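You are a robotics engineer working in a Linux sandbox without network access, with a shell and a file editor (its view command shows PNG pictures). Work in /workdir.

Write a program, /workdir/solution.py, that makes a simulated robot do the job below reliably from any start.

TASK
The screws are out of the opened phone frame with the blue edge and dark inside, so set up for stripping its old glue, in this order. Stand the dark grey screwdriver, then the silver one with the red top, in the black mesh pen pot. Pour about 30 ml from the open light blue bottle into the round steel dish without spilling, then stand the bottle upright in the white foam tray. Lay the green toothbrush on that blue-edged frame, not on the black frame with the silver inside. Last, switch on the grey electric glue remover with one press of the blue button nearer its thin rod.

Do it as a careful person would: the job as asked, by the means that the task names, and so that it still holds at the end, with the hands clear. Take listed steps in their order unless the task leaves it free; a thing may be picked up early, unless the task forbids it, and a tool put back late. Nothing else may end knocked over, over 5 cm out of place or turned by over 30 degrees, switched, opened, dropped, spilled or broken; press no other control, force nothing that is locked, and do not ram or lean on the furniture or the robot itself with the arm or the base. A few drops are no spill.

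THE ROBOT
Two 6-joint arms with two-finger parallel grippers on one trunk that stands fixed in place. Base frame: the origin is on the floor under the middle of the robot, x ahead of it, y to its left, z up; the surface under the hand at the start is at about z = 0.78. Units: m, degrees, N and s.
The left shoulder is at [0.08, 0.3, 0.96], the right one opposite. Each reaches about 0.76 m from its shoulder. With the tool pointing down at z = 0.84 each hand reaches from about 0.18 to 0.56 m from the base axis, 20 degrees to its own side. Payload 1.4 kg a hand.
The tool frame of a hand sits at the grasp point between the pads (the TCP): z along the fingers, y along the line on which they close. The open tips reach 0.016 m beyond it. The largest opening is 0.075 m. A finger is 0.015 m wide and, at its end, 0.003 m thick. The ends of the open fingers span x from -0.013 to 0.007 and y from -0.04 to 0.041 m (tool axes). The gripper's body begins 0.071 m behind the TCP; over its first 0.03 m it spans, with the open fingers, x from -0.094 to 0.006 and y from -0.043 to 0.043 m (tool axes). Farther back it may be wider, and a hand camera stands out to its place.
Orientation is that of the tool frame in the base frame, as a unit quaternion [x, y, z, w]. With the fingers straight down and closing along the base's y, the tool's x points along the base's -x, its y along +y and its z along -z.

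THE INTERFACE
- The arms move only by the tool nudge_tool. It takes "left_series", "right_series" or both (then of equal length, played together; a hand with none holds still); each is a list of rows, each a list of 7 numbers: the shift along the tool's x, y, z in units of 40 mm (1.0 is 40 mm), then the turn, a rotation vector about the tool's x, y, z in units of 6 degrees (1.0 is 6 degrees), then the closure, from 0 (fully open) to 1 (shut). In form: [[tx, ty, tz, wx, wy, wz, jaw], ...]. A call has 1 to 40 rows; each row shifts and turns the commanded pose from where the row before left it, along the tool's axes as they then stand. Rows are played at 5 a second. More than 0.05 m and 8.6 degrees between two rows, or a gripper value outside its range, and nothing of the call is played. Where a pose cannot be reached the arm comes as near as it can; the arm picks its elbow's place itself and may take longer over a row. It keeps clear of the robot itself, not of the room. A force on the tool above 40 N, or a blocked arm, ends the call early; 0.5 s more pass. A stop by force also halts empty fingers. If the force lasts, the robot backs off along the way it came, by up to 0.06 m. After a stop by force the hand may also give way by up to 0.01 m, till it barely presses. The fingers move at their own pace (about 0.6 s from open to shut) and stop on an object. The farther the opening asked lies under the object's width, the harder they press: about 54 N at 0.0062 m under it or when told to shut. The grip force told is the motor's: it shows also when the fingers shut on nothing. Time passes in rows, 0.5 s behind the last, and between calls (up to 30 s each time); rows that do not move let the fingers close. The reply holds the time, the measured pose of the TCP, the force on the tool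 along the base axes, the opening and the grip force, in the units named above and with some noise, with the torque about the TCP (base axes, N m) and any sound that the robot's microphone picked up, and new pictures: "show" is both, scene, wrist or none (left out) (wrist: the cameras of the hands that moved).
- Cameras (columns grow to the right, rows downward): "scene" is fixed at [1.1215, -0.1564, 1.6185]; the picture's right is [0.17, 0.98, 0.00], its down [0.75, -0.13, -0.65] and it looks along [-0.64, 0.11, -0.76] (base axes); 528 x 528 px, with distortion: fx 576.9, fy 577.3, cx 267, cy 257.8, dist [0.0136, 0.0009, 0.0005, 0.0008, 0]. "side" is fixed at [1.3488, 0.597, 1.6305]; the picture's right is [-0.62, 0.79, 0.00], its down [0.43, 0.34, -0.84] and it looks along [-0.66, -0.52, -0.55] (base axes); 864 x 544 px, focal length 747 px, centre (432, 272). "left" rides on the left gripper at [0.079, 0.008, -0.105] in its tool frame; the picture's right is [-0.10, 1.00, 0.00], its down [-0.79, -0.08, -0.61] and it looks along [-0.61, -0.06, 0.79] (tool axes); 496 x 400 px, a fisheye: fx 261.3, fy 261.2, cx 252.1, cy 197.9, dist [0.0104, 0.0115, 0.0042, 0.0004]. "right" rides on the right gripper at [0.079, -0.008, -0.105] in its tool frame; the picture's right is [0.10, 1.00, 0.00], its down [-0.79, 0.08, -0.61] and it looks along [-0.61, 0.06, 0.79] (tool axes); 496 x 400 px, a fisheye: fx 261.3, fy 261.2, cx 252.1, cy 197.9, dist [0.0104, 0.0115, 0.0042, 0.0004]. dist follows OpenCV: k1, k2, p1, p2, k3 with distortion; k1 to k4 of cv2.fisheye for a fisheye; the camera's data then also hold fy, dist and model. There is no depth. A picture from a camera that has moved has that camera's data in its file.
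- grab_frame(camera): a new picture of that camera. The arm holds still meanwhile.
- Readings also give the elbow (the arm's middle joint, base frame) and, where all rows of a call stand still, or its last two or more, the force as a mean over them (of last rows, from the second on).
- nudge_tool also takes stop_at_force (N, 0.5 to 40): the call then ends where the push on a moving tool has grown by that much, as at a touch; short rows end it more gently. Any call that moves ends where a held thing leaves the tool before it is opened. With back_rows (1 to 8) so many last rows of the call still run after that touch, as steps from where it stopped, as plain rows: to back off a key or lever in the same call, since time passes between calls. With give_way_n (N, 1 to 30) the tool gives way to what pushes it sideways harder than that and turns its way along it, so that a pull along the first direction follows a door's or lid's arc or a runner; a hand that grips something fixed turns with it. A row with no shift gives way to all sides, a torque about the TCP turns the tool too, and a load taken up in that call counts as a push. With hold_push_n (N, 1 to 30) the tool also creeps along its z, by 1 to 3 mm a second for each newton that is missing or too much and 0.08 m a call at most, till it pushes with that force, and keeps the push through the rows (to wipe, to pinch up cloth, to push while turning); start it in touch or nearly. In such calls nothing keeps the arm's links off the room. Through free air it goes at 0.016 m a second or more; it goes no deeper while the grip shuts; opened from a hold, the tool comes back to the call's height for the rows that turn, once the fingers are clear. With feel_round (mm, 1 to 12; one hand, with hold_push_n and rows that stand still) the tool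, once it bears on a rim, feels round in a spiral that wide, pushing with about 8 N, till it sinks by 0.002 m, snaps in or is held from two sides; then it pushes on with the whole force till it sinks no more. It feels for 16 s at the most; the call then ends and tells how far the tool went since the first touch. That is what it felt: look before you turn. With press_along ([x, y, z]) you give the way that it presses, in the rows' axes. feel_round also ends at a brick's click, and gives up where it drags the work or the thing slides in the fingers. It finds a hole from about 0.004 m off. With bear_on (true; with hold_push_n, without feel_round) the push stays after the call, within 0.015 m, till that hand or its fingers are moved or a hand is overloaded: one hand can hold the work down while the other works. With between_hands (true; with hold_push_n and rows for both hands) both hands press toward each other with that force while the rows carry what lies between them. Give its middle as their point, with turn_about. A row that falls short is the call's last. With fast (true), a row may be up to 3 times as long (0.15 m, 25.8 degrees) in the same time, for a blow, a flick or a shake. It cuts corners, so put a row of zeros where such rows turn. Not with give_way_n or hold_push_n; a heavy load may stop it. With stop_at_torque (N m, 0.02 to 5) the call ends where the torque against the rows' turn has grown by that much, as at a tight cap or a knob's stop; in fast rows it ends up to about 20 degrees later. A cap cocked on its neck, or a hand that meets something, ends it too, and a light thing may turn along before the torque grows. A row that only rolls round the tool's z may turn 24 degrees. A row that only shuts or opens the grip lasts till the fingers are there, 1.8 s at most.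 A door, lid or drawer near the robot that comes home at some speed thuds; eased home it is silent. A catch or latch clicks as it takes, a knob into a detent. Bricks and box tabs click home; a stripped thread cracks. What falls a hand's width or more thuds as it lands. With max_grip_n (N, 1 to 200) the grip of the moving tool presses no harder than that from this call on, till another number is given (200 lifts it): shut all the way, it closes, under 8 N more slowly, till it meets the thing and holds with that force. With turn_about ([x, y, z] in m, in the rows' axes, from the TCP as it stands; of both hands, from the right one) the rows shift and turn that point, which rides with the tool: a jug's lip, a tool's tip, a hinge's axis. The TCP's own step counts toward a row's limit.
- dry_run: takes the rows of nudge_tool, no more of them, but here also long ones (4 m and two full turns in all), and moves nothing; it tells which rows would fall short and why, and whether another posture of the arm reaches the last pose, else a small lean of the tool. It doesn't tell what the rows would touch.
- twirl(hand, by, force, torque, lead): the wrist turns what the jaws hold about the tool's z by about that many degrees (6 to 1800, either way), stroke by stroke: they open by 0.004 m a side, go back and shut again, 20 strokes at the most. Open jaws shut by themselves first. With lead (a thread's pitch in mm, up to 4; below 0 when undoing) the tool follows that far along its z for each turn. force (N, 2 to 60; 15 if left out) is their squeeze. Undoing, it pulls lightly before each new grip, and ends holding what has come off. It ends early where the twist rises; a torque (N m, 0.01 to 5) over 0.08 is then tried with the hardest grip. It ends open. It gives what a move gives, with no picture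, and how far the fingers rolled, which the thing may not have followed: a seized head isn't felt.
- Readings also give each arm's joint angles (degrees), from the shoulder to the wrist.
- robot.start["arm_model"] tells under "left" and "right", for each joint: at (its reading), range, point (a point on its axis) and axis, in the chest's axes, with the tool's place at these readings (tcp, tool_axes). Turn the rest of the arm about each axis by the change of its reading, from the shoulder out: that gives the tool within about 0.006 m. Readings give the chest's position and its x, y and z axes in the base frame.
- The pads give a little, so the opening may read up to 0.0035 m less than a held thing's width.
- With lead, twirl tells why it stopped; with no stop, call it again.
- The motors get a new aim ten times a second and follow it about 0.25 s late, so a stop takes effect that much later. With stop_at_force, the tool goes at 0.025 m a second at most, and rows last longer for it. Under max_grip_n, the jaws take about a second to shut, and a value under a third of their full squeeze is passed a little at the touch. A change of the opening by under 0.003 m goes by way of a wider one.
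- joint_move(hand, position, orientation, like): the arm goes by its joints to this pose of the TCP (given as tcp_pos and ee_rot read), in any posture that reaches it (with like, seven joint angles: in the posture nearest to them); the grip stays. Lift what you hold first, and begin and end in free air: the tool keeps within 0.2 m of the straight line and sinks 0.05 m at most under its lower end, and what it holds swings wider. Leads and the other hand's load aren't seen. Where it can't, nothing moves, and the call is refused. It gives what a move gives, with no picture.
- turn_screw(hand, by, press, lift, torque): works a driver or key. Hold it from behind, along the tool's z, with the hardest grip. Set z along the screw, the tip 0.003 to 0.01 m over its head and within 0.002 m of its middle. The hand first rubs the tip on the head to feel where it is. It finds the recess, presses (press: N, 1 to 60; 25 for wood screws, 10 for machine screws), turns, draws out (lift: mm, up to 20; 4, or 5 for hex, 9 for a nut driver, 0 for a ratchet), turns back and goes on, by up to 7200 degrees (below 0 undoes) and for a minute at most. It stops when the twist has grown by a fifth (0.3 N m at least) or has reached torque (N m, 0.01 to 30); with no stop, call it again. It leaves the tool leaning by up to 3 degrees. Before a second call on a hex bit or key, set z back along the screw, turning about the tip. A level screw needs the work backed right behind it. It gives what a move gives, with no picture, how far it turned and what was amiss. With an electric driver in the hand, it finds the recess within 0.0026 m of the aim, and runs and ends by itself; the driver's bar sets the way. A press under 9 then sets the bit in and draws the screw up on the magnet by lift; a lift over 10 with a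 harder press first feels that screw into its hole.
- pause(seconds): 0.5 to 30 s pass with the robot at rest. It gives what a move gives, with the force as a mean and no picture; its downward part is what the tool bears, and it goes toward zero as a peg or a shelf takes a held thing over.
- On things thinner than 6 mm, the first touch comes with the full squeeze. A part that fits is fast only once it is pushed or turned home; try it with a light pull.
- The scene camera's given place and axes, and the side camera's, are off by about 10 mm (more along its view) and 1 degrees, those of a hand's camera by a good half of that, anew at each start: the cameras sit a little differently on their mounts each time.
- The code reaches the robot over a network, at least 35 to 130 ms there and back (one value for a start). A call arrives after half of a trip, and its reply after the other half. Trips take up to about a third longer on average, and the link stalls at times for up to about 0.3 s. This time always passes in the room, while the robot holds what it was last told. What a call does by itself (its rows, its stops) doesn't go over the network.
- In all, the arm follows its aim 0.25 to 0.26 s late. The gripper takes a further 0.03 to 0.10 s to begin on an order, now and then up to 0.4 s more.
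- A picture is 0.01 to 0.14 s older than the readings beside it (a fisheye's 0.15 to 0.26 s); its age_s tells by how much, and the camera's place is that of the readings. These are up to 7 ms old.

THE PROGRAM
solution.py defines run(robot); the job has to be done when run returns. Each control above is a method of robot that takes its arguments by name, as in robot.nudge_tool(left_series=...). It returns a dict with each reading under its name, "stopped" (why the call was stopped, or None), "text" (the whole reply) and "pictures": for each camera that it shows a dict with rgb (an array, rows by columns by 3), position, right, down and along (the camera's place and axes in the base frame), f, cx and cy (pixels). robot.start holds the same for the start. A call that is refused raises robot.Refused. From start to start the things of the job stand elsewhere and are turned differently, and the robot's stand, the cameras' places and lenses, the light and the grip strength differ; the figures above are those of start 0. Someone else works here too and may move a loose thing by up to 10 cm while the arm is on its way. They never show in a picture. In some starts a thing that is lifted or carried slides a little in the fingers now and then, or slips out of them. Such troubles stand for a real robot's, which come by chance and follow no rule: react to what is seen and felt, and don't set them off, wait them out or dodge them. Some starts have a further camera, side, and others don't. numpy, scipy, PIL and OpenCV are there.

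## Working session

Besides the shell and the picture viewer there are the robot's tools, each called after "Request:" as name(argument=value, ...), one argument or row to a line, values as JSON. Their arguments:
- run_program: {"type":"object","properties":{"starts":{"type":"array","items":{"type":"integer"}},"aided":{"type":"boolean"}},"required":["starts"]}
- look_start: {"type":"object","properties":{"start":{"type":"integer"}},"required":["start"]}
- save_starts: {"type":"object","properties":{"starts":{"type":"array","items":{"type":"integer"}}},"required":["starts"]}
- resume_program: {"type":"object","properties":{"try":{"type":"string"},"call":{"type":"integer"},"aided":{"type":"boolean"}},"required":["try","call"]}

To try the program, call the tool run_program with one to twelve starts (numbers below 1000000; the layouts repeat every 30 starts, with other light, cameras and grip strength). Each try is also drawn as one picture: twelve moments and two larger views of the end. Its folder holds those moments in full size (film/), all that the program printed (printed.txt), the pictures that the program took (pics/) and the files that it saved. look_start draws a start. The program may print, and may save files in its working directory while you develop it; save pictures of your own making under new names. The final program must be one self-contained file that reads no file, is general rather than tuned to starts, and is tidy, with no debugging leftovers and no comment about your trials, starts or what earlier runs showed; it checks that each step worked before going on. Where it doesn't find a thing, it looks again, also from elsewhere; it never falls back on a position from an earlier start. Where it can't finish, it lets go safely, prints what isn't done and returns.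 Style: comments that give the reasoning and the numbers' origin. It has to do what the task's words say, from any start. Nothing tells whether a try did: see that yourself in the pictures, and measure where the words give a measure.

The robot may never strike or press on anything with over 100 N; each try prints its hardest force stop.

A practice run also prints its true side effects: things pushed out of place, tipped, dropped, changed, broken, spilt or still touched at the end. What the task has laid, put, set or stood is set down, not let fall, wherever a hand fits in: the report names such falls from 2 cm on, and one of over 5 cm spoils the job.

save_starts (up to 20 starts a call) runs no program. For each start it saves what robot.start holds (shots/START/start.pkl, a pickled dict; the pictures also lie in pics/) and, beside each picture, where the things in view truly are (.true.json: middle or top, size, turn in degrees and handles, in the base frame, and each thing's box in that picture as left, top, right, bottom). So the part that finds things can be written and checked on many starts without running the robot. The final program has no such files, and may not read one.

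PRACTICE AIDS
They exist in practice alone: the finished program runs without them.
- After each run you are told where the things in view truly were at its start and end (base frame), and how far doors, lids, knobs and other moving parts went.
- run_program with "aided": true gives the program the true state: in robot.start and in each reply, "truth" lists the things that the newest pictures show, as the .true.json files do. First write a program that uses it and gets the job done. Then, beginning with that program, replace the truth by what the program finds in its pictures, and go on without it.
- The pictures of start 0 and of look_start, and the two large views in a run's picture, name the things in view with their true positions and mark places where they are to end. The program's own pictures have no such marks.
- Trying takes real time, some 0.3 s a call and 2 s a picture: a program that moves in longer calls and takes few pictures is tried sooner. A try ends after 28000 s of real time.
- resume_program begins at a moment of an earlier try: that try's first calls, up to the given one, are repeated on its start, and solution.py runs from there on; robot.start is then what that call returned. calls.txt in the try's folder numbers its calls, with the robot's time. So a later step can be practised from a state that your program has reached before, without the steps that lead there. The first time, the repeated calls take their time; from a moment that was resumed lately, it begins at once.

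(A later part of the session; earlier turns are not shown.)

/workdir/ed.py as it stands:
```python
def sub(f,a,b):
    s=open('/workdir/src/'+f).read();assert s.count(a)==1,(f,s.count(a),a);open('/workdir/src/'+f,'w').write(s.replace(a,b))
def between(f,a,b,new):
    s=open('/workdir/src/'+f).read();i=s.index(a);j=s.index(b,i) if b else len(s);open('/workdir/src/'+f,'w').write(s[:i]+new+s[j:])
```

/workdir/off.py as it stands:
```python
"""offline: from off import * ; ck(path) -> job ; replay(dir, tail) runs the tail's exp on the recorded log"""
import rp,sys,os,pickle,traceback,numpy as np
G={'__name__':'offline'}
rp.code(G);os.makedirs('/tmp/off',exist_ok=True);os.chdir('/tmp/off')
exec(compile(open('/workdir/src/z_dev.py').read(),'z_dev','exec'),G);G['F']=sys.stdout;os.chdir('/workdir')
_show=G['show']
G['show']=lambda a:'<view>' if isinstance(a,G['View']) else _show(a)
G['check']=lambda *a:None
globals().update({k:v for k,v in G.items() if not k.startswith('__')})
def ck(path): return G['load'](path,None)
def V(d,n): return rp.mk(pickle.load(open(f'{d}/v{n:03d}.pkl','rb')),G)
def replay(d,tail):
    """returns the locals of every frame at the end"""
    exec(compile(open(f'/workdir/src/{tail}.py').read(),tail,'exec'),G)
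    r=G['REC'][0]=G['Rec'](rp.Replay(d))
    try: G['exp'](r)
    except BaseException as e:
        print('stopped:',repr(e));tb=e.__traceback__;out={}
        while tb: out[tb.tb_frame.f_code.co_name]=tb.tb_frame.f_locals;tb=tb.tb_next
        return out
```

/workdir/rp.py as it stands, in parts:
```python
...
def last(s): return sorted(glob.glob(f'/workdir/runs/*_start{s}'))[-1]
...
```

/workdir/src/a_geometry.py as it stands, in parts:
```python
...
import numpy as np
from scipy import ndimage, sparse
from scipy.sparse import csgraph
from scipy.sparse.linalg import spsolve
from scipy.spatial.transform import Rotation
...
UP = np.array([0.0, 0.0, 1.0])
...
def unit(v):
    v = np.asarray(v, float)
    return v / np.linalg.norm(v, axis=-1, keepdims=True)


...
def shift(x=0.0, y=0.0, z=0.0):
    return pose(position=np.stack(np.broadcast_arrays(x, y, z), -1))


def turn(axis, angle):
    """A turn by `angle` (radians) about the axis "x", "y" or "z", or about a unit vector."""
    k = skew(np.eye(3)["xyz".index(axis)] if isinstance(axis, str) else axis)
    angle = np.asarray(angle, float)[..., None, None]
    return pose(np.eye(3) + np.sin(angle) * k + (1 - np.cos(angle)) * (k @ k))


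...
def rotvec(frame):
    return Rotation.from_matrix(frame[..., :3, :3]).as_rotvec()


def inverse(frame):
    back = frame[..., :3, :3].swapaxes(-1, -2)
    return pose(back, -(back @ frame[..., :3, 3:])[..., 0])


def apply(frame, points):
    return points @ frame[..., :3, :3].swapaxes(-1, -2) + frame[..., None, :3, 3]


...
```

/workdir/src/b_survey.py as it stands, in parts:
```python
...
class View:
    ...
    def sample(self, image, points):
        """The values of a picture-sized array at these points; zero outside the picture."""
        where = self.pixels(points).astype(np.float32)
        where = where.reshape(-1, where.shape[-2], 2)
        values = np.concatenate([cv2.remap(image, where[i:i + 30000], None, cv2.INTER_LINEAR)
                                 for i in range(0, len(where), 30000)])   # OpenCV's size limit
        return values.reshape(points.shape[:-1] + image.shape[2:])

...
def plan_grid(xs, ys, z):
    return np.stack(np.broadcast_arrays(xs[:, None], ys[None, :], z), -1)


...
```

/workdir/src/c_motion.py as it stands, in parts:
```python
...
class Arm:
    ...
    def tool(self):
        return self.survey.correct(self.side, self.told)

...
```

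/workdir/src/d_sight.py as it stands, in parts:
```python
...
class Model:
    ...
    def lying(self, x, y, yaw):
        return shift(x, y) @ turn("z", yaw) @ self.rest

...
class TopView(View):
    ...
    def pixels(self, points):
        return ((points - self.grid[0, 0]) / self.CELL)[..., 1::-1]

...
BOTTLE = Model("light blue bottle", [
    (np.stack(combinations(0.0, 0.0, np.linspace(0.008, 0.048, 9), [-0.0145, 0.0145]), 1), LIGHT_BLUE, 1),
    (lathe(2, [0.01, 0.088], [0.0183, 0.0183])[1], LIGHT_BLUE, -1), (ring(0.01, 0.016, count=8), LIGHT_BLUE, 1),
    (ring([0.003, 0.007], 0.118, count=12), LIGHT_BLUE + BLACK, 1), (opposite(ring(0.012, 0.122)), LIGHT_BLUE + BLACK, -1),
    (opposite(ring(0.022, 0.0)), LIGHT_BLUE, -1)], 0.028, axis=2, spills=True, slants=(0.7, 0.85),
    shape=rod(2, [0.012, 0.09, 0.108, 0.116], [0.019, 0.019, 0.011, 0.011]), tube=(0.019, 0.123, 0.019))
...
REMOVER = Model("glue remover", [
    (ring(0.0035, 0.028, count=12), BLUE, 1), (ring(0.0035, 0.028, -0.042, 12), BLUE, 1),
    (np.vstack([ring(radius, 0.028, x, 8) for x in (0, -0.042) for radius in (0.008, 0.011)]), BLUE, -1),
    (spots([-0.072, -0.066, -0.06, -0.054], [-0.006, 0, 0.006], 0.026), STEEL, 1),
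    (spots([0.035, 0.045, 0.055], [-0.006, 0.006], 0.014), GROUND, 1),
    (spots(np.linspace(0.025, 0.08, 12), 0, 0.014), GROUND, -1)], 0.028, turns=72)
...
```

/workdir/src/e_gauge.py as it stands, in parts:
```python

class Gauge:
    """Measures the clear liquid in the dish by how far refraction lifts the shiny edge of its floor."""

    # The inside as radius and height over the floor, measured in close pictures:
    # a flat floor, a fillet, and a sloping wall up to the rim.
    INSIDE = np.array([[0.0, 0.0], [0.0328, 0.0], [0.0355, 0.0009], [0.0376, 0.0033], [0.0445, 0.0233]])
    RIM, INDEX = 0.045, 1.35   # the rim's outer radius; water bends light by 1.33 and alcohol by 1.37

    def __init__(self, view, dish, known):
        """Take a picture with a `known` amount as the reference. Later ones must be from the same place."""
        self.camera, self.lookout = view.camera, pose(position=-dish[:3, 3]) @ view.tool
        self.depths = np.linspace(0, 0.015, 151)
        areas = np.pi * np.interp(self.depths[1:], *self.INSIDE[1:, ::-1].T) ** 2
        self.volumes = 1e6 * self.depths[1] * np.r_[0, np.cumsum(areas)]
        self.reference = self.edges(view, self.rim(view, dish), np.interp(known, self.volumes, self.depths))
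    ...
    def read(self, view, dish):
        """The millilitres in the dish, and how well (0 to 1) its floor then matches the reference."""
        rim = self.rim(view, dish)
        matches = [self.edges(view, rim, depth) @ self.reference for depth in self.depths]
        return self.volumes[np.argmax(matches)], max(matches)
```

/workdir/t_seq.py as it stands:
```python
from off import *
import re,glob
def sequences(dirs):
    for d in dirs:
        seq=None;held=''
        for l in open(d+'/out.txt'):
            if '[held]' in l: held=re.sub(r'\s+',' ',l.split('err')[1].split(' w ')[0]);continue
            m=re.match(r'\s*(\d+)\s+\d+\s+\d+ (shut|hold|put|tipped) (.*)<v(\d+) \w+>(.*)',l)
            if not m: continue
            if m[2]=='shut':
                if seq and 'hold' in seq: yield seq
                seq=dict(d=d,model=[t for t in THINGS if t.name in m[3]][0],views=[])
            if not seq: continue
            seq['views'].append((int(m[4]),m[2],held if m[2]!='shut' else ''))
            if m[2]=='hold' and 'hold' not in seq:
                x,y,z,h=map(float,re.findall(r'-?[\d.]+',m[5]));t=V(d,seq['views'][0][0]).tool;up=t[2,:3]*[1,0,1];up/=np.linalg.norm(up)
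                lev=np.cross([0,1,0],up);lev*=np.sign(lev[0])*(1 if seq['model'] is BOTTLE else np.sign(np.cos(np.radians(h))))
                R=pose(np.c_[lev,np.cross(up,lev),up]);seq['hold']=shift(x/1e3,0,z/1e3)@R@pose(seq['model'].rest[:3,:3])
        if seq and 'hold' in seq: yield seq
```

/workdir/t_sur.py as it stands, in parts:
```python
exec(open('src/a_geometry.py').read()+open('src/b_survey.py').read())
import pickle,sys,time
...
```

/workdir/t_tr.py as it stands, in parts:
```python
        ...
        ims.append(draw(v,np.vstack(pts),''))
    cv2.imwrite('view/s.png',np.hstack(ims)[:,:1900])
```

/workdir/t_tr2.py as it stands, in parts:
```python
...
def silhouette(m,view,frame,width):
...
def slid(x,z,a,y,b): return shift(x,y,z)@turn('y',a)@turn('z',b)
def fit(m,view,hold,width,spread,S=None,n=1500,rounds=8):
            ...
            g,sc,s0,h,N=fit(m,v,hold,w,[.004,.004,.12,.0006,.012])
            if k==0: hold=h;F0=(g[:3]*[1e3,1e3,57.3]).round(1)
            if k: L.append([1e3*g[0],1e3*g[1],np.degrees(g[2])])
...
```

```bash
cd /workdir && sed -i 's/if k==0: hold=h;F0/if k==0: F0/' t_tr2.py && for w in bottle grey silver; do python3 t_tr2.py $w runs/025_start* $( [ $w = bottle ] && echo runs/026_start*) | cut -c1-170; done
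```

```text
025_start10 light  ref [-1.  -2.  -1.6] mean [-1.2 -1.8 -0.1] sd [0.4 0.2 1.2] a: [-1  1 -2 -1  1  0  0  2  1  0  2 -1 -2]
025_start17 light  ref [ 1.1  0.8 -0. ] mean [2.1 0.7 0.1] sd [0.5 0.4 0.8] a: [ 0 -1  0  1 -1  2  1  0  0  1 -1  0  1  0  0 -1]
025_start18 light  ref [0.5 2.7 1. ] mean [0.7 2.3 0.5] sd [0.6 0.5 1.1] a: [ 1  2  0  1  1  0  1  0 -1  1  2 -1 -1]
025_start20 light  ref [-1.6  2.6 -0.7] mean [ 0.1  4.  -1.9] sd [1.2 1.6 1.6] a: [-1  1 -2 -1 -1 -2 -2 -1 -2 -1 -2 -5 -6]
025_start3 light  ref [ 1.9  5.9 -0.3] mean [2.3 5.7 0.1] sd [1.  0.5 1.1] a: [ 0 -1  1  0 -1  1  1 -1  1  0 -1  2  0]
025_start4 light  ref [-0.2  1.6 -0.2] mean [ 2.2  2.8 -2.1] sd [1.4 0.8 1.6] a: [ 0  2 -3 -2  0 -1 -2 -2 -4 -3 -1 -4 -3 -2 -4 -4]
025_start7 light  ref [-0.1  0.3 -0.1] mean [ 1.4 -0.7 -1.1] sd [0.8 0.5 0.9] a: [ 0 -1  0  0 -2  0  0 -2 -1  0 -2 -1 -3]
025_start8 light  ref [-1.5  1.9 -0.2] mean [-1.1  1.   0.2] sd [0.8 0.4 0.7] a: [-1  1  0  0  1  0  0  0  0  0  1  1  1  0  0 -2]
026_start21 light  ref [0.3 2.1 0.6] mean [ 1.3  1.6 -0.2] sd [0.4 0.2 1. ] a: [-1 -1  0  0 -1  0  1 -2  1  1 -2  0  1 -1  1  1 -1  0  0]
026_start22 light  ref [-1.4  1.3  0.5] mean [-1.2  1.2  0.5] sd [0.4 0.6 0.4] a: [ 0  0  1  1  1  1  1  1  1  0  0  1  1  0 -1  0]
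026_start24 light  ref [-1.5  2.5 -0.6] mean [-1.5  2.4 -0.9] sd [0.5 0.3 0.2] a: [-1 -1 -1]
026_start25 light  ref [-0.8  3.4 -0.9] mean [-0.6  2.9 -0.5] sd [0.2 0.6 0.1] a: [ 0  0 -1]
026_start26 light  ref [-1.9  3.5 -0.2] mean [-1.8  3.5 -0.9] sd [0.6 1.3 4.6] a: [ -1   1   0   1   2   0   0   2   0   0   2   0   0  -3 -17]
026_start27 light  ref [-0.6  2.1 -0.3] mean [-0.1  1.7 -0.9] sd [1.2 0.8 1.5] a: [-1 -3  1  1 -2 -1  0 -3  0 -1 -2  0  1  1  0 -2 -3  0  0 -3  0 -3]
026_start28 light  ref [-0.   2.1 -1. ] mean [-0.1  1.9 -0.5] sd [0.4 0.4 0.6] a: [-2 -1  0 -1  0 -1  0  0  0  1 -1 -1  0 -1 -1 -1]
026_start29 light  ref [-0.7  5.5 -3.2] mean [-4.6  7.7 -5.2] sd [1.1 1.1 5.4] a: [  1   1  -1  -1   2   0   0   0  -4  -1  -4  -9 -11  -8 -10 -10  -9 -10 -13 -17]
025_start10 dark g ref [ 4.1 -4.5 -0.5] mean [ 3.5 -3.4  3.3] sd [1.5 1.6 2. ] a: [2 2 6]
025_start17 dark g ref [-3.8  7.3 -1.4] mean [-1.8  4.7 -1.2] sd [0.7 1.1 0.9] a: [ 0 -2 -1]
025_start17 dark g ref [1.4 2.2 3.6] mean [ 3.1 -0.5  2.1] sd [0.5 0.4 2.2] a: [1 0 5]
025_start18 dark g ref [ 1.2  0.8 -3.2] mean [0.8 1.2 3.9] sd [0.7 0.5 0.6] a: [5 3 4]
025_start20 dark g ref [-1.5  2.4  0.1] mean [-2.5  5.3 -0.3] sd [0.6 1.2 1.6] a: [-1 -2  2]
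025_start20 dark g ref [0.9 1.9 1.7] mean [0.7 1.8 3.1] sd [1.7 1.8 3.5] a: [0 8 1]
025_start3 dark g ref [-2.6  5.8  0.2] mean [0.  2.  2.1] sd [1.1 1.1 0.7] a: [3 1 3]
025_start3 dark g ref [-1.8 -0.4  1.2] mean [-2.   2.6 18.8] sd [ 1.3  1.9 11. ] a: [ 0 25 25 25]
025_start4 dark g ref [ 1.3 -0.4 -3. ] mean [ 1.9 -1.6  7.4] sd [1.3 0.8 4. ] a: [ 5  4 13]
025_start7 dark g ref [-0.8  2.7 -0.5] mean [ 0.2  2.5 -0.9] sd [0.6 1.5 0.4] a: [ 0 -1 -1]
025_start7 dark g ref [ 1.6 -1.  -0.5] mean [ 0.7 -0.9  0.7] sd [0.3 0.5 0.9] a: [ 2  0 -1  2]
025_start8 dark g ref [  0.7   4.5 -20. ] mean [ 2.2 -3.4  6.6] sd [3.9 3.9 4.5] a: [ 4  3 13]
025_start10 silver ref [ 2.4 -1.1 -3.8] mean [ 0.7 -0.6  2.9] sd [0.9 1.5 6.6] a: [-2 -1 12]
025_start17 silver ref [ 0.4  1.4 -5. ] mean [-1.   0.1 -0.1] sd [0.7 0.2 1.5] a: [-2  0  2]
025_start18 silver ref [-2.   2.7 -2.3] mean [-2.5  1.9  2.7] sd [0.5 0.9 5.8] a: [-2 -1 11]
025_start20 silver ref [ 0.9  0.8 -3.7] mean [-1.6  0.6  4.9] sd [2.6 1.  9.4] a: [-2 -1 18]
025_start3 silver ref [ 0.8  1.6 -2.2] mean [ 0.7  0.7 -0. ] sd [0.7 0.6 2.1] a: [-2 -1  3]
025_start4 silver ref [ 1.3  2.7 -5.5] mean [-0.8  1.9 -1.2] sd [0.5 0.3 0.6] a: [-2  0 -1]
025_start7 silver ref [ 2.  -0.  -3.8] mean [ 0.5 -1.3 -0.8] sd [0.3 0.4 1.4] a: [-2 -1  1]
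025_start8 silver ref [ 3.  -0.9 -3.9] mean [ 2.9 -2.   1.8] sd [1.1 1.2 5.4] a: [-3 -1  9]
```

```bash
cd /workdir && grep -h " near " runs/025_*/out.txt runs/026_*/out.txt | awk '{print $5,$(NF-1),$NF}' | sort | awk '{a[$1]=a[$1]" "substr($3,1,4)} END{for(k in a) print k,a[k]}'; grep -h "there?" runs/025_*/out.txt | grep -E "pot|tray|frame" | awk '{for(i=5;i<=NF;i++) if($i ~ /^0\.[0-9]+$/){print $6,$i; break}}' | sort | awk '{a[$1]=a[$1]" "substr($2,1,4)} END{for(k in a) print k,a[k]}'; python3 -c "import scipy;print(scipy.__version__)"; grep -h "\[truth\]" runs/02[3-6]*/out.txt | grep -v -E "swivel|screwdriver|toothbrush|alcohol" | cut -c1-120 | head -30
```

```text
light  0.91
pen  0.67 0.72 0.65 0.79 0.30 0.77 0.54 0.73 0.53 0.53 0.66 0.71 0.72 0.69 0.72 0.70 0.75 0.57 0.63 0.52 0.70 0.55 0.70 0.72 0.54 0.65 0.71 0.79 0.51 0.65
steel  0.85 0.86 0.71 0.84 0.82 0.79 0.84 0.76 0.84 0.86 0.87 0.85 0.85 0.80 0.90 0.89 0.91
phone  0.77 0.79 0.82 0.83 0.85 0.86 0.87 0.87 0.88 0.89 0.89 0.90 0.90 0.91 0.91 0.95
pot  0.55 0.56 0.56 0.57 0.57 0.58 0.68 0.69 0.69 0.70 0.71 0.71 0.71 0.71 0.71 0.72 0.72 0.72 0.72 0.72 0.73 0.73 0.77 0.78 0.78 0.78 0.78 0.80 0.80 0.82 0.83 0.83
foam  0.77 0.83 0.84 0.84 0.84 0.87 0.87 0.88 0.88 0.89 0.91 0.94 0.96 0.98 0.98 0.98
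1.16.1
   [truth] pen pot [0.296, -0.272, 0.829] -> [0.382, -0.291, 0.832] -13.0 4 call 49
   [truth] pen pot [0.382, -0.291, 0.832] -> [0.385, -0.3, 0.829] 2.0 0 call 50
   [truth] screen glue tube [0.517, 0.366, 0.79] -> [0.514, 0.369, 0.79] -140.0 0 call 117
   [truth] screen glue tube [0.517, 0.316, 0.79] -> [0.514, 0.319, 0.79] -140.0 0 call 197
   [truth] pen pot [0.464, 0.07, 0.829] -> [0.468, 0.069, 0.829] 81.0 0 call 58
   [truth] screen glue tube [0.517, 0.316, 0.79] -> [0.514, 0.319, 0.79] -140.0 0 call 93
   [truth] pen pot [0.48, 0.07, 0.829] -> [0.424, 0.102, 0.829] -96.0 0 call 32
   [truth] pen pot [0.424, 0.102, 0.829] -> [0.42, 0.105, 0.829] -96.0 0 call 33
   [truth] pen pot [0.42, 0.105, 0.829] -> [0.426, 0.111, 0.829] -97.0 0 call 147
```

```bash
cd /workdir && grep " near pen" runs/025_*/out.txt runs/026_*/out.txt | awk '$NF<0.56' | cut -c1-100; sed -n 1,22p runs/023_start15/out.txt | cut -c1-170
```

```text
runs/025_start3/out.txt:  52   51  298 near pen pot 0.1318 0.5372
runs/025_start3/out.txt:  81   59  374 near pen pot 0.1206 0.3049
runs/025_start3/out.txt: 134   78  569 near pen pot 0.2752 0.5450
runs/025_start7/out.txt:  52   52  298 near pen pot 0.1256 0.5425
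runs/025_start7/out.txt: 114   83  515 near pen pot 0.1278 0.5377
runs/025_start7/out.txt: 143   87  587 near pen pot 0.2835 0.5183
runs/025_start7/out.txt: 191  107  755 near pen pot 0.2735 0.5514
runs/025_start7/out.txt: 344  141 1453 near pen pot 0.1875 0.5231
   [tie] (8.3 -9.3 0.0 |0) [[1.0, -0.0], [-2.0, 0.0], [-0.0, -0.0], [2.0, -1.0], [-0.0, 0.0]]
== checkpoint 2 call 38
  42   39  297 locate pen pot 0.9240 (307.5 -280.6 780.0 |0) <v001 right> <v002 right>
  47   41  328 locate dark grey screwdriver 0.7525 (406.6 -180.0 786.8 |81) <v003 left> <v004 left>
  48   41  339 plan dark grey screwdriver left -10.1402 [ 0.179  0.747  0.586 -1.702  0.226  2.693  0.028  0.   ]
  48   45  344 plan dark grey screwdriver right 0.3553 [ 0.965  0.207  0.063 -0.804  0.299  3.142  0.027  0.   ]
   [truth] pen pot [0.296, -0.272, 0.829] -> [0.382, -0.291, 0.832] -13.0 4 call 49
   [truth] pen pot [0.382, -0.291, 0.832] -> [0.385, -0.3, 0.829] 2.0 0 call 50
  50   45  362 hover dark grey screwdriver 0.8139 (408.4 -172.3 786.8 |80) 0.0080 <v005 right>
  54   45  370 down dark grey screwdriver 0.0010 (397.1 -241.2 798.2 |-99)
  55   45  372 shut dark grey screwdriver 0.0172
   [held] 56 err [-16.   3.   4.] tilt 4 2.4 w 0.0172
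   [held] 57 err [-16.   3.   4.] tilt 4 2.4 w 0.017
  57   45  379 hold dark grey screwdriver 0.0170 <v006 right> (-58.6 -0.0 22.8 |180)
  57   48  382 way dark grey screwdriver right 0.4284 [-0.785  0.301  3.142  0.028  0.   ]
   [held] 58 err [-19.   3.   5.] tilt 72 71.6 w 0.017
   [held] 59 err [-19.   2.   5.] tilt 72 71.6 w 0.017
  59   48  402 hold dark grey screwdriver 0.0170 <v007 right> (-58.6 -0.0 22.8 |180)
  61   48  405 there? pen pot 0.3602 0.0019 <v008 right> <v009 scene> <v010 side>
   [held] 62 err [-16.   1.   4.] tilt 21 19.6 w 0.017
   [held] 63 err [-15.  -1.   6.] tilt 43 28.3 w 0.017
   [held] 64 err [-14.  -1.   6.] tilt 43 28.3 w 0.017
```

```bash
cd /workdir && cat > t_disp.py <<'EOF'
from off import *
import re,glob
rows=[]
for d in sorted(glob.glob('runs/025_*')+glob.glob('runs/024_*')):
    row=[];last=None
    for l in open(d+'/out.txt'):
        m=re.search(r'locate glue remover [\d.]+ \((\S+) (\S+) (\S+) \|(\S+)\) <v(\d+) \w+> <v(\d+)',l)
        if m: last=m
        if ' display ' in l:
            f=REMOVER.lying(float(last[1])/1e3,float(last[2])/1e3,np.radians(float(last[4])))
            for n in last[5],last[6]:
                v=V(d,int(n));g=plan_grid(np.linspace(-.05,.008,232),np.linspace(-.008,.008,64),.0265)
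                row.append(np.clip(v.sample(v.smooth,apply(f,g.reshape(-1,3))).reshape(g.shape),0,255).swapaxes(0,1)[::-1,:,::-1])
    if len(row)==4: rows.append(np.hstack(row))
cv2.imwrite('view/s.png',np.vstack(rows))
EOF
python3 t_disp.py
```

```text
[ WARN:0@1.185] global loadsave.cpp:1063 imwrite_ Unsupported depth image for selected encoder is fallbacked to CV_8U.
```

View /workdir/view/s.png

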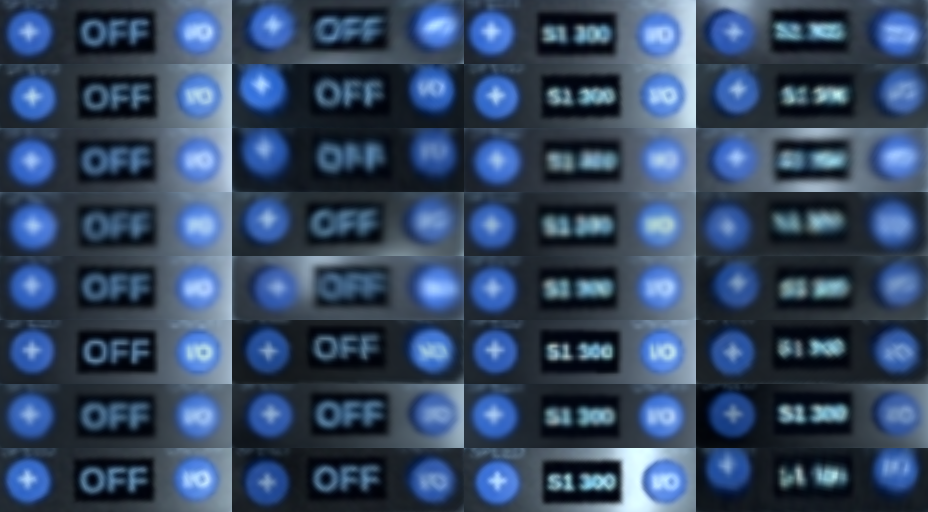

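```bash
cd /workdir && cat >> t_disp.py <<'EOF'
R=np.array(rows).astype(np.float32)[...,1].reshape(len(rows),64,4,232).swapaxes(1,2)
def ncc(a,b): return cv2.matchTemplate(b[8:56,68:164].copy(),a[18:46,80:152].copy(),cv2.TM_CCOEFF_NORMED).max()
print('off/off other run',np.round([ncc(R[i,0],R[(i+1)%len(R),0]) for i in range(len(R))],2))
print('off/off slanted  ',np.round([ncc(r[0],r[1]) for r in R],2))
print('off/on           ',np.round([ncc(r[0],r[2]) for r in R],2))
print('off/on slanted   ',np.round([ncc(r[0],r[3]) for r in R],2))
EOF
python3 t_disp.py 2>/dev/null
```

```text
off/off other run [0.97 0.97 0.97 0.97 0.93 0.95 0.96 0.97]
off/off slanted   [0.93 0.96 0.92 0.96 0.87 0.96 0.98 0.98]
off/on            [0.46 0.49 0.55 0.64 0.57 0.43 0.52 0.41]
off/on slanted    [0.45 0.51 0.49 0.55 0.61 0.48 0.52 0.4 ]
```

```bash
cd /workdir && cat > /tmp/e1.py <<'EOF'
from ed import *
sub('a_geometry.py','from scipy import ndimage, sparse\n','from scipy import ndimage, sparse\nfrom scipy.optimize import differential_evolution\n')
sub('e_gauge.py','''RIM, INDEX = 0.045, 1.35   # the rim's outer radius; water bends light by 1.33 and alcohol by 1.37''','''RIM, INDEX = 0.045, 1.38   # the rim's outer radius; the refractive index of isopropyl alcohol''')
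s=open('src/e_gauge.py').read()
s='''

def bottle_slide(view, hold):
    """How well (0 to 1) the held bottle's outline is seen by the hand's camera, and how it has slid.

    The slide is given in the tool frame; it is a shift along the pads and a turn between them.
    """
    eye = apply(inverse(view.tool @ hold), view.eye[None])[0]
    toward = unit(eye * [1, 1, 0])
    across, edges = np.cross(UP, toward), []   # points on the outline, each with the way out
    for low, high, radius, count in ((0.004, 0.048, 0.0182, 14), (0.107, 0.118, 0.0088, 5)):   # the fingers hide the rest
        edges += [(z * UP + radius * out, out) for z in np.linspace(low, high, count) for out in (across, -across)]
    for z, radius, out in ((0.0, 0.0168, -UP), (0.12, 0.0088, UP)):   # of the foot and the lip, the half that sticks out
        half = np.sign((z * UP - eye) @ out) * toward
        edges += [(z * UP + radius * (np.sin(a) * across + np.cos(a) * half), out) for a in np.linspace(-0.9, 0.9, 12)]
    points, outs = np.array(edges).swapaxes(0, 1)
    pairs = np.vstack([points - 0.0006 * outs, points + 0.0006 * outs])

    def cost(numbers):
        x, z, angle, y, askew = numbers   # the last two allow for the fingers' play
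        bottles = view.tool @ shift(x, y, z) @ turn("y", angle) @ hold @ turn(toward, askew)
        step = np.linalg.norm(np.subtract(*np.split(view.sample(view.smooth, apply(bottles, pairs)), 2, 1)), axis=-1)
        return -(step / (step + 40)).mean(1)   # 40 is a fair edge; a stronger one counts little more

    ranges = np.outer([0.014, 0.014, 0.4, 0.002, 0.03], [-1, 1])
    best = differential_evolution(cost, ranges, "rand1bin", maxiter=120, popsize=40, tol=0.002, mutation=0.5, seed=0,
                                  recombination=0.9, polish=False, updating="deferred", vectorized=True)
    return -best.fun, shift(x=best.x[0], z=best.x[1]) @ turn("y", best.x[2])
'''+s
open('src/e_gauge.py','w').write(s)
EOF
PYTHONPATH=. python3 /tmp/e1.py; cat > t_tr3.py <<'EOF'
from t_seq import *
import time
R=np.random.default_rng(0);A=[]
for s in sequences(sys.argv[2:]):
    if s['model'] is not BOTTLE: continue
    L=[];t=time.time()
    for n,kind,tr in s['views'][1:]:
        off=float(sys.argv[1])*R.uniform(-1,1,3)*[.006,.006,.2];D=shift(off[0],0,off[1])@turn('y',off[2])
        sc,S=bottle_slide(V(s['d'],n),D@s['hold']);S=S@D;L.append([1e3*S[0,3],1e3*S[2,3],np.degrees(rotvec(S)[1]),sc])
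    L=np.array(L);print(s['d'][5:],'x,z',L[:,:2].mean(0).round(1),L[:,:2].std(0).round(1),'sc %.2f-%.2f'%(L[:,3].min(),L[:,3].max()),'a:',L[:,2].round().astype(int),'%.1fs'%((time.time()-t)/len(L)))
EOF
python3 t_tr3.py 1 runs/025_start* runs/026_start*
```

```text
Traceback (most recent call last):
TypeError: bottle_slide.<locals>.cost() takes 1 positional argument but 9 were given

The above exception was the direct cause of the following exception:

Traceback (most recent call last):
TypeError: The map-like callable must be of the form f(func, iterable)

The above exception was the direct cause of the following exception:

Traceback (most recent call last):
  File "/workdir/t_tr3.py", line 9, in <module>
    sc,S=bottle_slide(V(s['d'],n),D@s['hold']);S=S@D;L.append([1e3*S[0,3],1e3*S[2,3],np.degrees(rotvec(S)[1]),sc])
         ~~~~~~~~~~~~^^^^^^^^^^^^^^^^^^^^^^^^^
  File "/workdir/src/e_gauge.py", line 26, in bottle_slide
    best = differential_evolution(cost, ranges, "rand1bin", maxiter=120, popsize=40, tol=0.002, mutation=0.5, seed=0,
RuntimeError: The map-like callable must be of the form f(func, iterable), returning a sequence of numbers the same length as 'iterable'
```

```bash
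cd /workdir && cat > /tmp/e1.py <<'EOF'
from ed import *
between('e_gauge.py','    best = differential','    return -best.fun','''    best = differential_evolution(cost, ranges, strategy="rand1bin", mutation=0.5, recombination=0.9, popsize=40,
                                  maxiter=120, tol=0.002, seed=0, polish=False, updating="deferred", vectorized=True)
''')
EOF
PYTHONPATH=. python3 /tmp/e1.py; python3 t_tr3.py 1 runs/025_start* runs/026_start* 2>&1 | tail -20
```

```text
025_start10 x,z [-1.9 -2.3] [1.2 2.2] sc 0.63-0.74 a: [ 1  3 -5  2  3  2  1  3  3  0  3  0 -2] 0.2s
025_start17 x,z [1.  0.9] [0.5 0.4] sc 0.64-0.74 a: [2 1 3 3 1 4 2 2 3 3 1 3 2 1 1 0] 0.2s
025_start18 x,z [0.  2.3] [0.8 0.4] sc 0.61-0.71 a: [ 2  4  3  3  1  1  2  3 -1  0  3  0 -1] 0.2s
025_start20 x,z [-0.8  3.9] [1.  1.7] sc 0.57-0.70 a: [ 0  3 -2  1  3 -1  0  3 -2  0  3 -2 -3] 0.2s
025_start3 x,z [1.6 5.7] [1.2 0.6] sc 0.59-0.69 a: [ 2  4 -1  1  1  4  3  0  3  1 -1  4  0] 0.2s
025_start4 x,z [1.5 3. ] [2.  0.8] sc 0.62-0.73 a: [ 2  3 -1 -1  3 -1 -2  0 -2 -2  2 -6 -4  0 -4 -5] 0.2s
025_start7 x,z [ 0.3 -0.7] [1.  0.5] sc 0.62-0.71 a: [ 1  0  1  1  0  2  2  0  3  1 -1  1 -1] 0.2s
025_start8 x,z [-1.9  1.1] [1.2 0.4] sc 0.65-0.74 a: [ 1  3  2  2 -1  2  2  3  3  1  3  3  2 -1  1 -2] 0.2s
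026_start21 x,z [0.3 1.5] [0.7 0.2] sc 0.65-0.74 a: [ 1  1  3  2  4  2  1  0  3  2 -1  3  1  1  3  3  0  1  2] 0.2s
026_start22 x,z [-4. -0.] [2.  2.6] sc 0.53-0.61 a: [13 22  5  6 23  3 11 20  4  7 14  4  6 18 11  8] 0.3s
026_start24 x,z [-2.4  2.6] [0.8 0.4] sc 0.67-0.73 a: [0 1 1] 0.2s
026_start25 x,z [-2.7  3.8] [1.4 0.9] sc 0.60-0.66 a: [2 1 5] 0.2s
026_start26 x,z [-2.4  3.6] [0.8 1.3] sc 0.60-0.73 a: [  1   3   1   2   4   2   2   3  -1   2   3   1   0  -2 -12] 0.2s
026_start27 x,z [-0.9  0.8] [1.8 2.3] sc 0.58-0.72 a: [ 1  2  6 -9  3  1  3  2  0  2  3  3  3  3  0  0 -1  2  4  3  1  0] 0.3s
026_start28 x,z [-1.5  2.5] [0.5 0.5] sc 0.61-0.74 a: [ 1  2  1  3  3  2  1  2  1  1  2  2  1  2 -1  2] 0.2s
026_start29 x,z [-5.4  7.8] [1.4 1.2] sc 0.58-0.68 a: [  3   4  -1   0   4   2   1   3  -2  -1  -2  -8  -8  -7  -5 -10  -5 -11 -14 -15] 0.2s
```

```bash
cd /workdir && cat > t_tr4.py <<'EOF'
from t_tr2 import *
ims=[]
for s in sequences(['runs/026_start22','runs/026_start27','runs/025_start10']):
    if s['model'] is not BOTTLE: continue
    print(inverse(s['hold'])[:3,3],s['hold'][:3,2])
    for k in (2,4):
        v=V(s['d'],s['views'][k][0]);g,sc,_,h,_=fit(BOTTLE,v,s['hold'],.0354,[.004,.004,.12,.0006,.012])
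        pts,off,nor=silhouette(BOTTLE,v,v.tool@h,.0354)
        im=cv2.resize(v.lens['rgb'][...,::-1],None,fx=3,fy=3,interpolation=cv2.INTER_CUBIC);im=np.uint8(255*(im/255)**.6)
        for u,w in v.pixels(apply(v.tool@h,pts))+off: cv2.circle(im,(int(3*u+1),int(3*w+1)),1,(0,255,255),-1)
        ims.append(im[60:900,540:860])
cv2.imwrite('view/s.png',np.hstack(ims))
EOF
python3 t_tr4.py
```

```text
[ 0.002 -0.     0.08 ] [-0.82   0.    -0.572]
[ 0.002 -0.     0.067] [-0.853  0.    -0.522]
[ 0.003 -0.     0.074] [-0.823  0.    -0.568]
```

View /workdir/view/s.png

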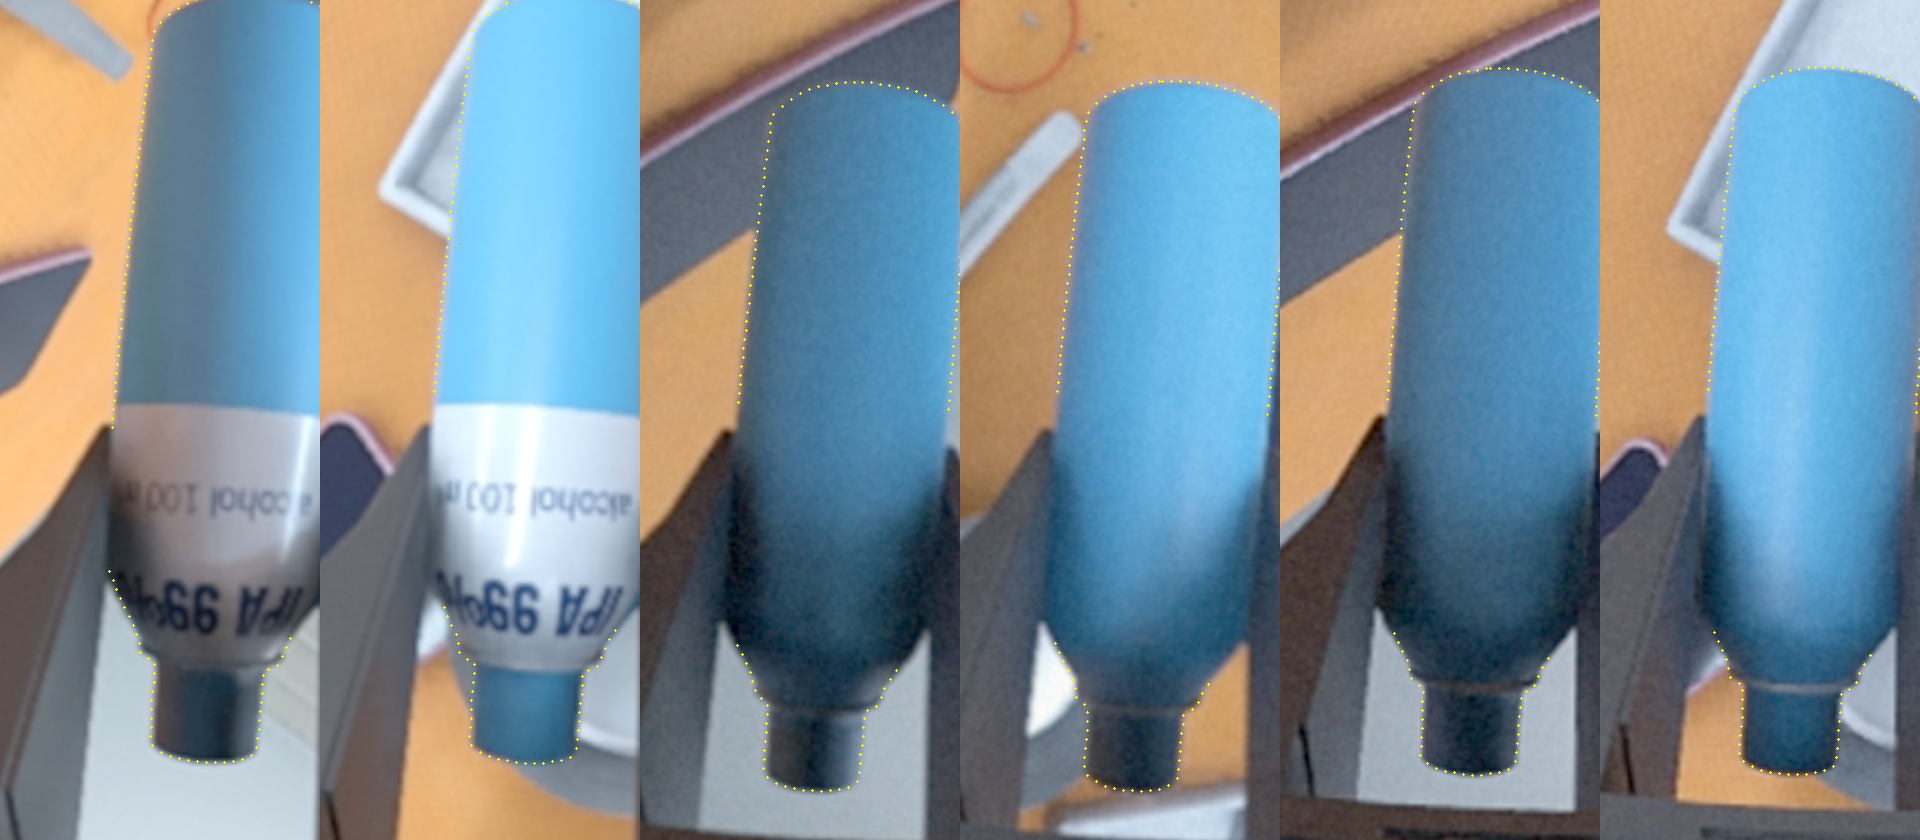

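```bash
cd /workdir && cat > /tmp/e1.py <<'EOF'
from ed import *
between('e_gauge.py','    eye = apply(inverse(view.tool','class Gauge','''    eye = apply(inverse(view.tool @ hold), view.eye[None])[0]
    toward = unit(eye * [1, 1, 0])
    across, edges = np.cross(UP, toward), []   # points on the outline, each with the way out
    # The body up to the fingers, then the shoulder and the neck, which show between them.
    for z in np.r_[0.004:inverse(hold)[2, 3] - 0.016:0.002, 0.095:0.104:0.002, 0.108:0.119:0.002]:
        radius, slope = np.interp(z, [0.09, 0.102, 0.105, 0.106], [0.0182, 0.012, 0.0112, 0.0088]), 0.52 * (0.09 < z < 0.105)
        ahead = (radius - slope * (eye[2] - z)) / (eye @ toward)   # where the line of sight grazes it
        for sign in (-1, 1):
            out = sign * np.sqrt(1 - ahead ** 2) * across + ahead * toward
            edges.append((z * UP + radius * out, unit(out + slope * UP)))
    for z, radius, out, count in ((0.0, 0.0168, -UP, 20), (0.12, 0.0088, UP, 10)):   # the foot and the lip
        half = np.sign((z * UP - eye) @ out) * toward   # the half of the circle that sticks out
        edges += [(z * UP + radius * (np.sin(a) * across + np.cos(a) * half), out) for a in np.linspace(-1, 1, count)]
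    points, outs = np.array(edges).swapaxes(0, 1)
    pairs = np.vstack([points - 0.0006 * outs, points + 0.0006 * outs])
    reach = np.array([0.014, 0.014, 0.4, 0.003, 0.05])

    def cost(numbers):
        x, z, angle, y, askew = numbers   # the last two allow for the fingers' play
        bottles = view.tool @ shift(x, y, z) @ turn("y", angle) @ turn(hold[:3, :3] @ toward, askew) @ hold
        step = np.linalg.norm(np.subtract(*np.split(view.sample(view.smooth, apply(bottles, pairs)), 2, 1)), axis=-1)
        # A step of 40 in colour is a fair edge, and a stronger one counts little more.
        return 0.02 * np.square(numbers.T / reach).sum(1) - (step / (step + 40)).mean(1)

    best = differential_evolution(cost, np.c_[-reach, reach], strategy="rand1bin", mutation=0.5, recombination=0.9,
                                  popsize=60, tol=0.002, seed=0, polish=False, updating="deferred", vectorized=True)
    return -best.fun, shift(x=best.x[0], z=best.x[1]) @ turn("y", best.x[2])


''')
EOF
PYTHONPATH=. python3 /tmp/e1.py; python3 t_tr3.py 1 runs/025_start* runs/026_start* 2>&1 | tail -20
```

```text
025_start10 x,z [-1.8 -1.8] [0.8 0.2] sc 0.62-0.73 a: [-1  3  0  0  2  1  0  3  1  0  1 -3  1] 0.4s
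025_start17 x,z [1.2 0.8] [0.6 0.3] sc 0.63-0.72 a: [2 0 1 3 0 3 1 0 2 2 1 2 3 1 1 0] 0.4s
025_start18 x,z [0.2 2.3] [0.6 0.4] sc 0.60-0.70 a: [ 1  1  1  2  1  0  2  3  0  2  2  1 -1] 0.4s
025_start20 x,z [-0.3  3.9] [0.9 1.7] sc 0.56-0.69 a: [-2  1 -2  0 -1 -1 -2  0 -1  0 -1 -4 -3] 0.4s
025_start3 x,z [1.5 5.8] [0.7 0.6] sc 0.58-0.67 a: [1 3 1 1 0 2 1 0 2 1 4 2 1] 0.4s
025_start4 x,z [1.4 2.8] [1.6 0.8] sc 0.60-0.71 a: [ 1  4  0 -3  1 -3  0 -1  0 -2 -1 -3 -1 -1 -4 -4] 0.4s
025_start7 x,z [ 0.5 -0.7] [0.9 0.5] sc 0.60-0.69 a: [ 0 -1  1  0 -1  1  0  2  2  0  1 -1 -1] 0.4s
025_start8 x,z [-1.7  1. ] [0.8 0.4] sc 0.61-0.73 a: [ 0  2  1  1  2  1  1  1  1  1  1  1  1  1  1 -1] 0.4s
026_start21 x,z [0.3 1.5] [0.4 0.3] sc 0.63-0.73 a: [ 0  2  2  2  3  2  1  2  1  2  3  2  2  2  2  1  3  1 -1] 0.4s
026_start22 x,z [-2.5  1.5] [0.6 0.6] sc 0.57-0.67 a: [1 2 3 2 3 2 2 1 4 3 2 3 2 1 1 2] 0.4s
026_start24 x,z [-1.9  2.4] [0.9 0.4] sc 0.65-0.70 a: [-1 -1  1] 0.4s
026_start25 x,z [-0.4  2.5] [1.2 1.1] sc 0.57-0.64 a: [ 1 -1 -3] 0.3s
026_start26 x,z [-2.2  3.5] [0.8 1.4] sc 0.57-0.72 a: [  1   2  -2   2   3   0   1   3   0   0   2   1   0  -3 -13] 0.4s
026_start27 x,z [-0.4  1.6] [1.2 0.8] sc 0.57-0.69 a: [-1 -2  1  2 -2  0  0 -1 -1  2 -1  2  1  2 -1 -1 -2  0  0 -3 -1 -2] 0.3s
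026_start28 x,z [-1.1  2.2] [0.4 0.5] sc 0.59-0.73 a: [ 0  1  1  1  0  1  2  1  2  2  1  0  2  1 -1  1] 0.4s
026_start29 x,z [-4.7  7.5] [1.3 1. ] sc 0.56-0.66 a: [  2   2   0   0   3  -1   0   2  -3  -2  -4 -11  -9  -8  -9 -11  -8 -11 -14 -17] 0.4s
```

```bash
cd /workdir && sed -i 's/0.0112, 0.0088\]/0.0112, 0.0086]/; s/(0.12, 0.0088, UP, 10)/(0.12, 0.0086, UP, 10)/' src/e_gauge.py && python3 t_tr3.py 0 runs/025_start* runs/026_start* 2>&1 | tail -20
```

```text
025_start10 x,z [-1.4 -1.9] [0.5 0.2] sc 0.63-0.73 a: [-1  2 -2  0  1 -2  0  2  0  0  2 -1 -1] 0.3s
025_start17 x,z [1.6 0.6] [0.6 0.3] sc 0.64-0.72 a: [ 1  0  1  2  0  2  1  0  2  2  0  1  0 -1  0 -1] 0.3s
025_start18 x,z [0.3 2.2] [0.6 0.4] sc 0.61-0.70 a: [ 2  2  1  1  1  0  1  2  0  1  2 -1 -1] 0.3s
025_start20 x,z [-0.2  3.8] [1.  1.6] sc 0.56-0.69 a: [-2  1 -2 -1  0 -1 -2  0 -2 -1 -2 -4 -4] 0.3s
025_start3 x,z [1.8 5.7] [0.8 0.6] sc 0.59-0.68 a: [ 1  3  1  1 -1  2  1 -1  1  0 -1  2  1] 0.4s
025_start4 x,z [1.7 2.6] [1.5 0.8] sc 0.62-0.71 a: [ 0  3  0 -2  0 -1 -1 -1 -1 -2 -2 -3 -5 -1 -3 -4] 0.3s
025_start7 x,z [ 0.8 -0.9] [0.9 0.4] sc 0.61-0.70 a: [ 0 -1  1  0 -1  0  1 -2  1  0  1 -2 -1] 0.3s
025_start8 x,z [-1.5  0.9] [0.8 0.4] sc 0.62-0.73 a: [ 0  1  1  1  1  0  1  0  1  1  1  1  1  1 -1 -1] 0.3s
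026_start21 x,z [0.7 1.4] [0.5 0.2] sc 0.64-0.74 a: [ 0  2  2  1 -1  0  1 -1  1  1 -1  1  1  2  1  0  2  0  1] 0.4s
026_start22 x,z [-2.1  1.3] [0.7 0.6] sc 0.57-0.68 a: [1 1 2 2 2 2 2 1 2 0 1 3 0 1 0 2] 0.3s
026_start24 x,z [-1.7  2.2] [0.8 0.4] sc 0.65-0.70 a: [-2 -1  0] 0.3s
026_start25 x,z [-1.2  2.8] [0.5 0.6] sc 0.59-0.64 a: [0 0 1] 0.3s
026_start26 x,z [-1.7  3.3] [0.9 1.2] sc 0.57-0.72 a: [ -1   2  -2  -1   2  -1   0   1   0   0   2  -2   0  -3 -12] 0.3s
026_start27 x,z [-0.2  1.5] [1.3 0.8] sc 0.58-0.71 a: [-1 -3  1  2 -2 -1 -1 -2  0 -1 -2  2  1  1  0  0 -3  0  0 -3 -1 -3] 0.3s
026_start28 x,z [-0.8  2. ] [0.4 0.5] sc 0.59-0.73 a: [ 0  0  0  0  1  1  1  1  1  1  1  0  1  1 -1  0] 0.4s
026_start29 x,z [-4.7  7.5] [1.2 1. ] sc 0.57-0.67 a: [  2   2  -1   0   2  -1   0   1  -4  -2  -4  -9  -9  -8  -9 -11  -8  -9 -15 -17] 0.3s
```

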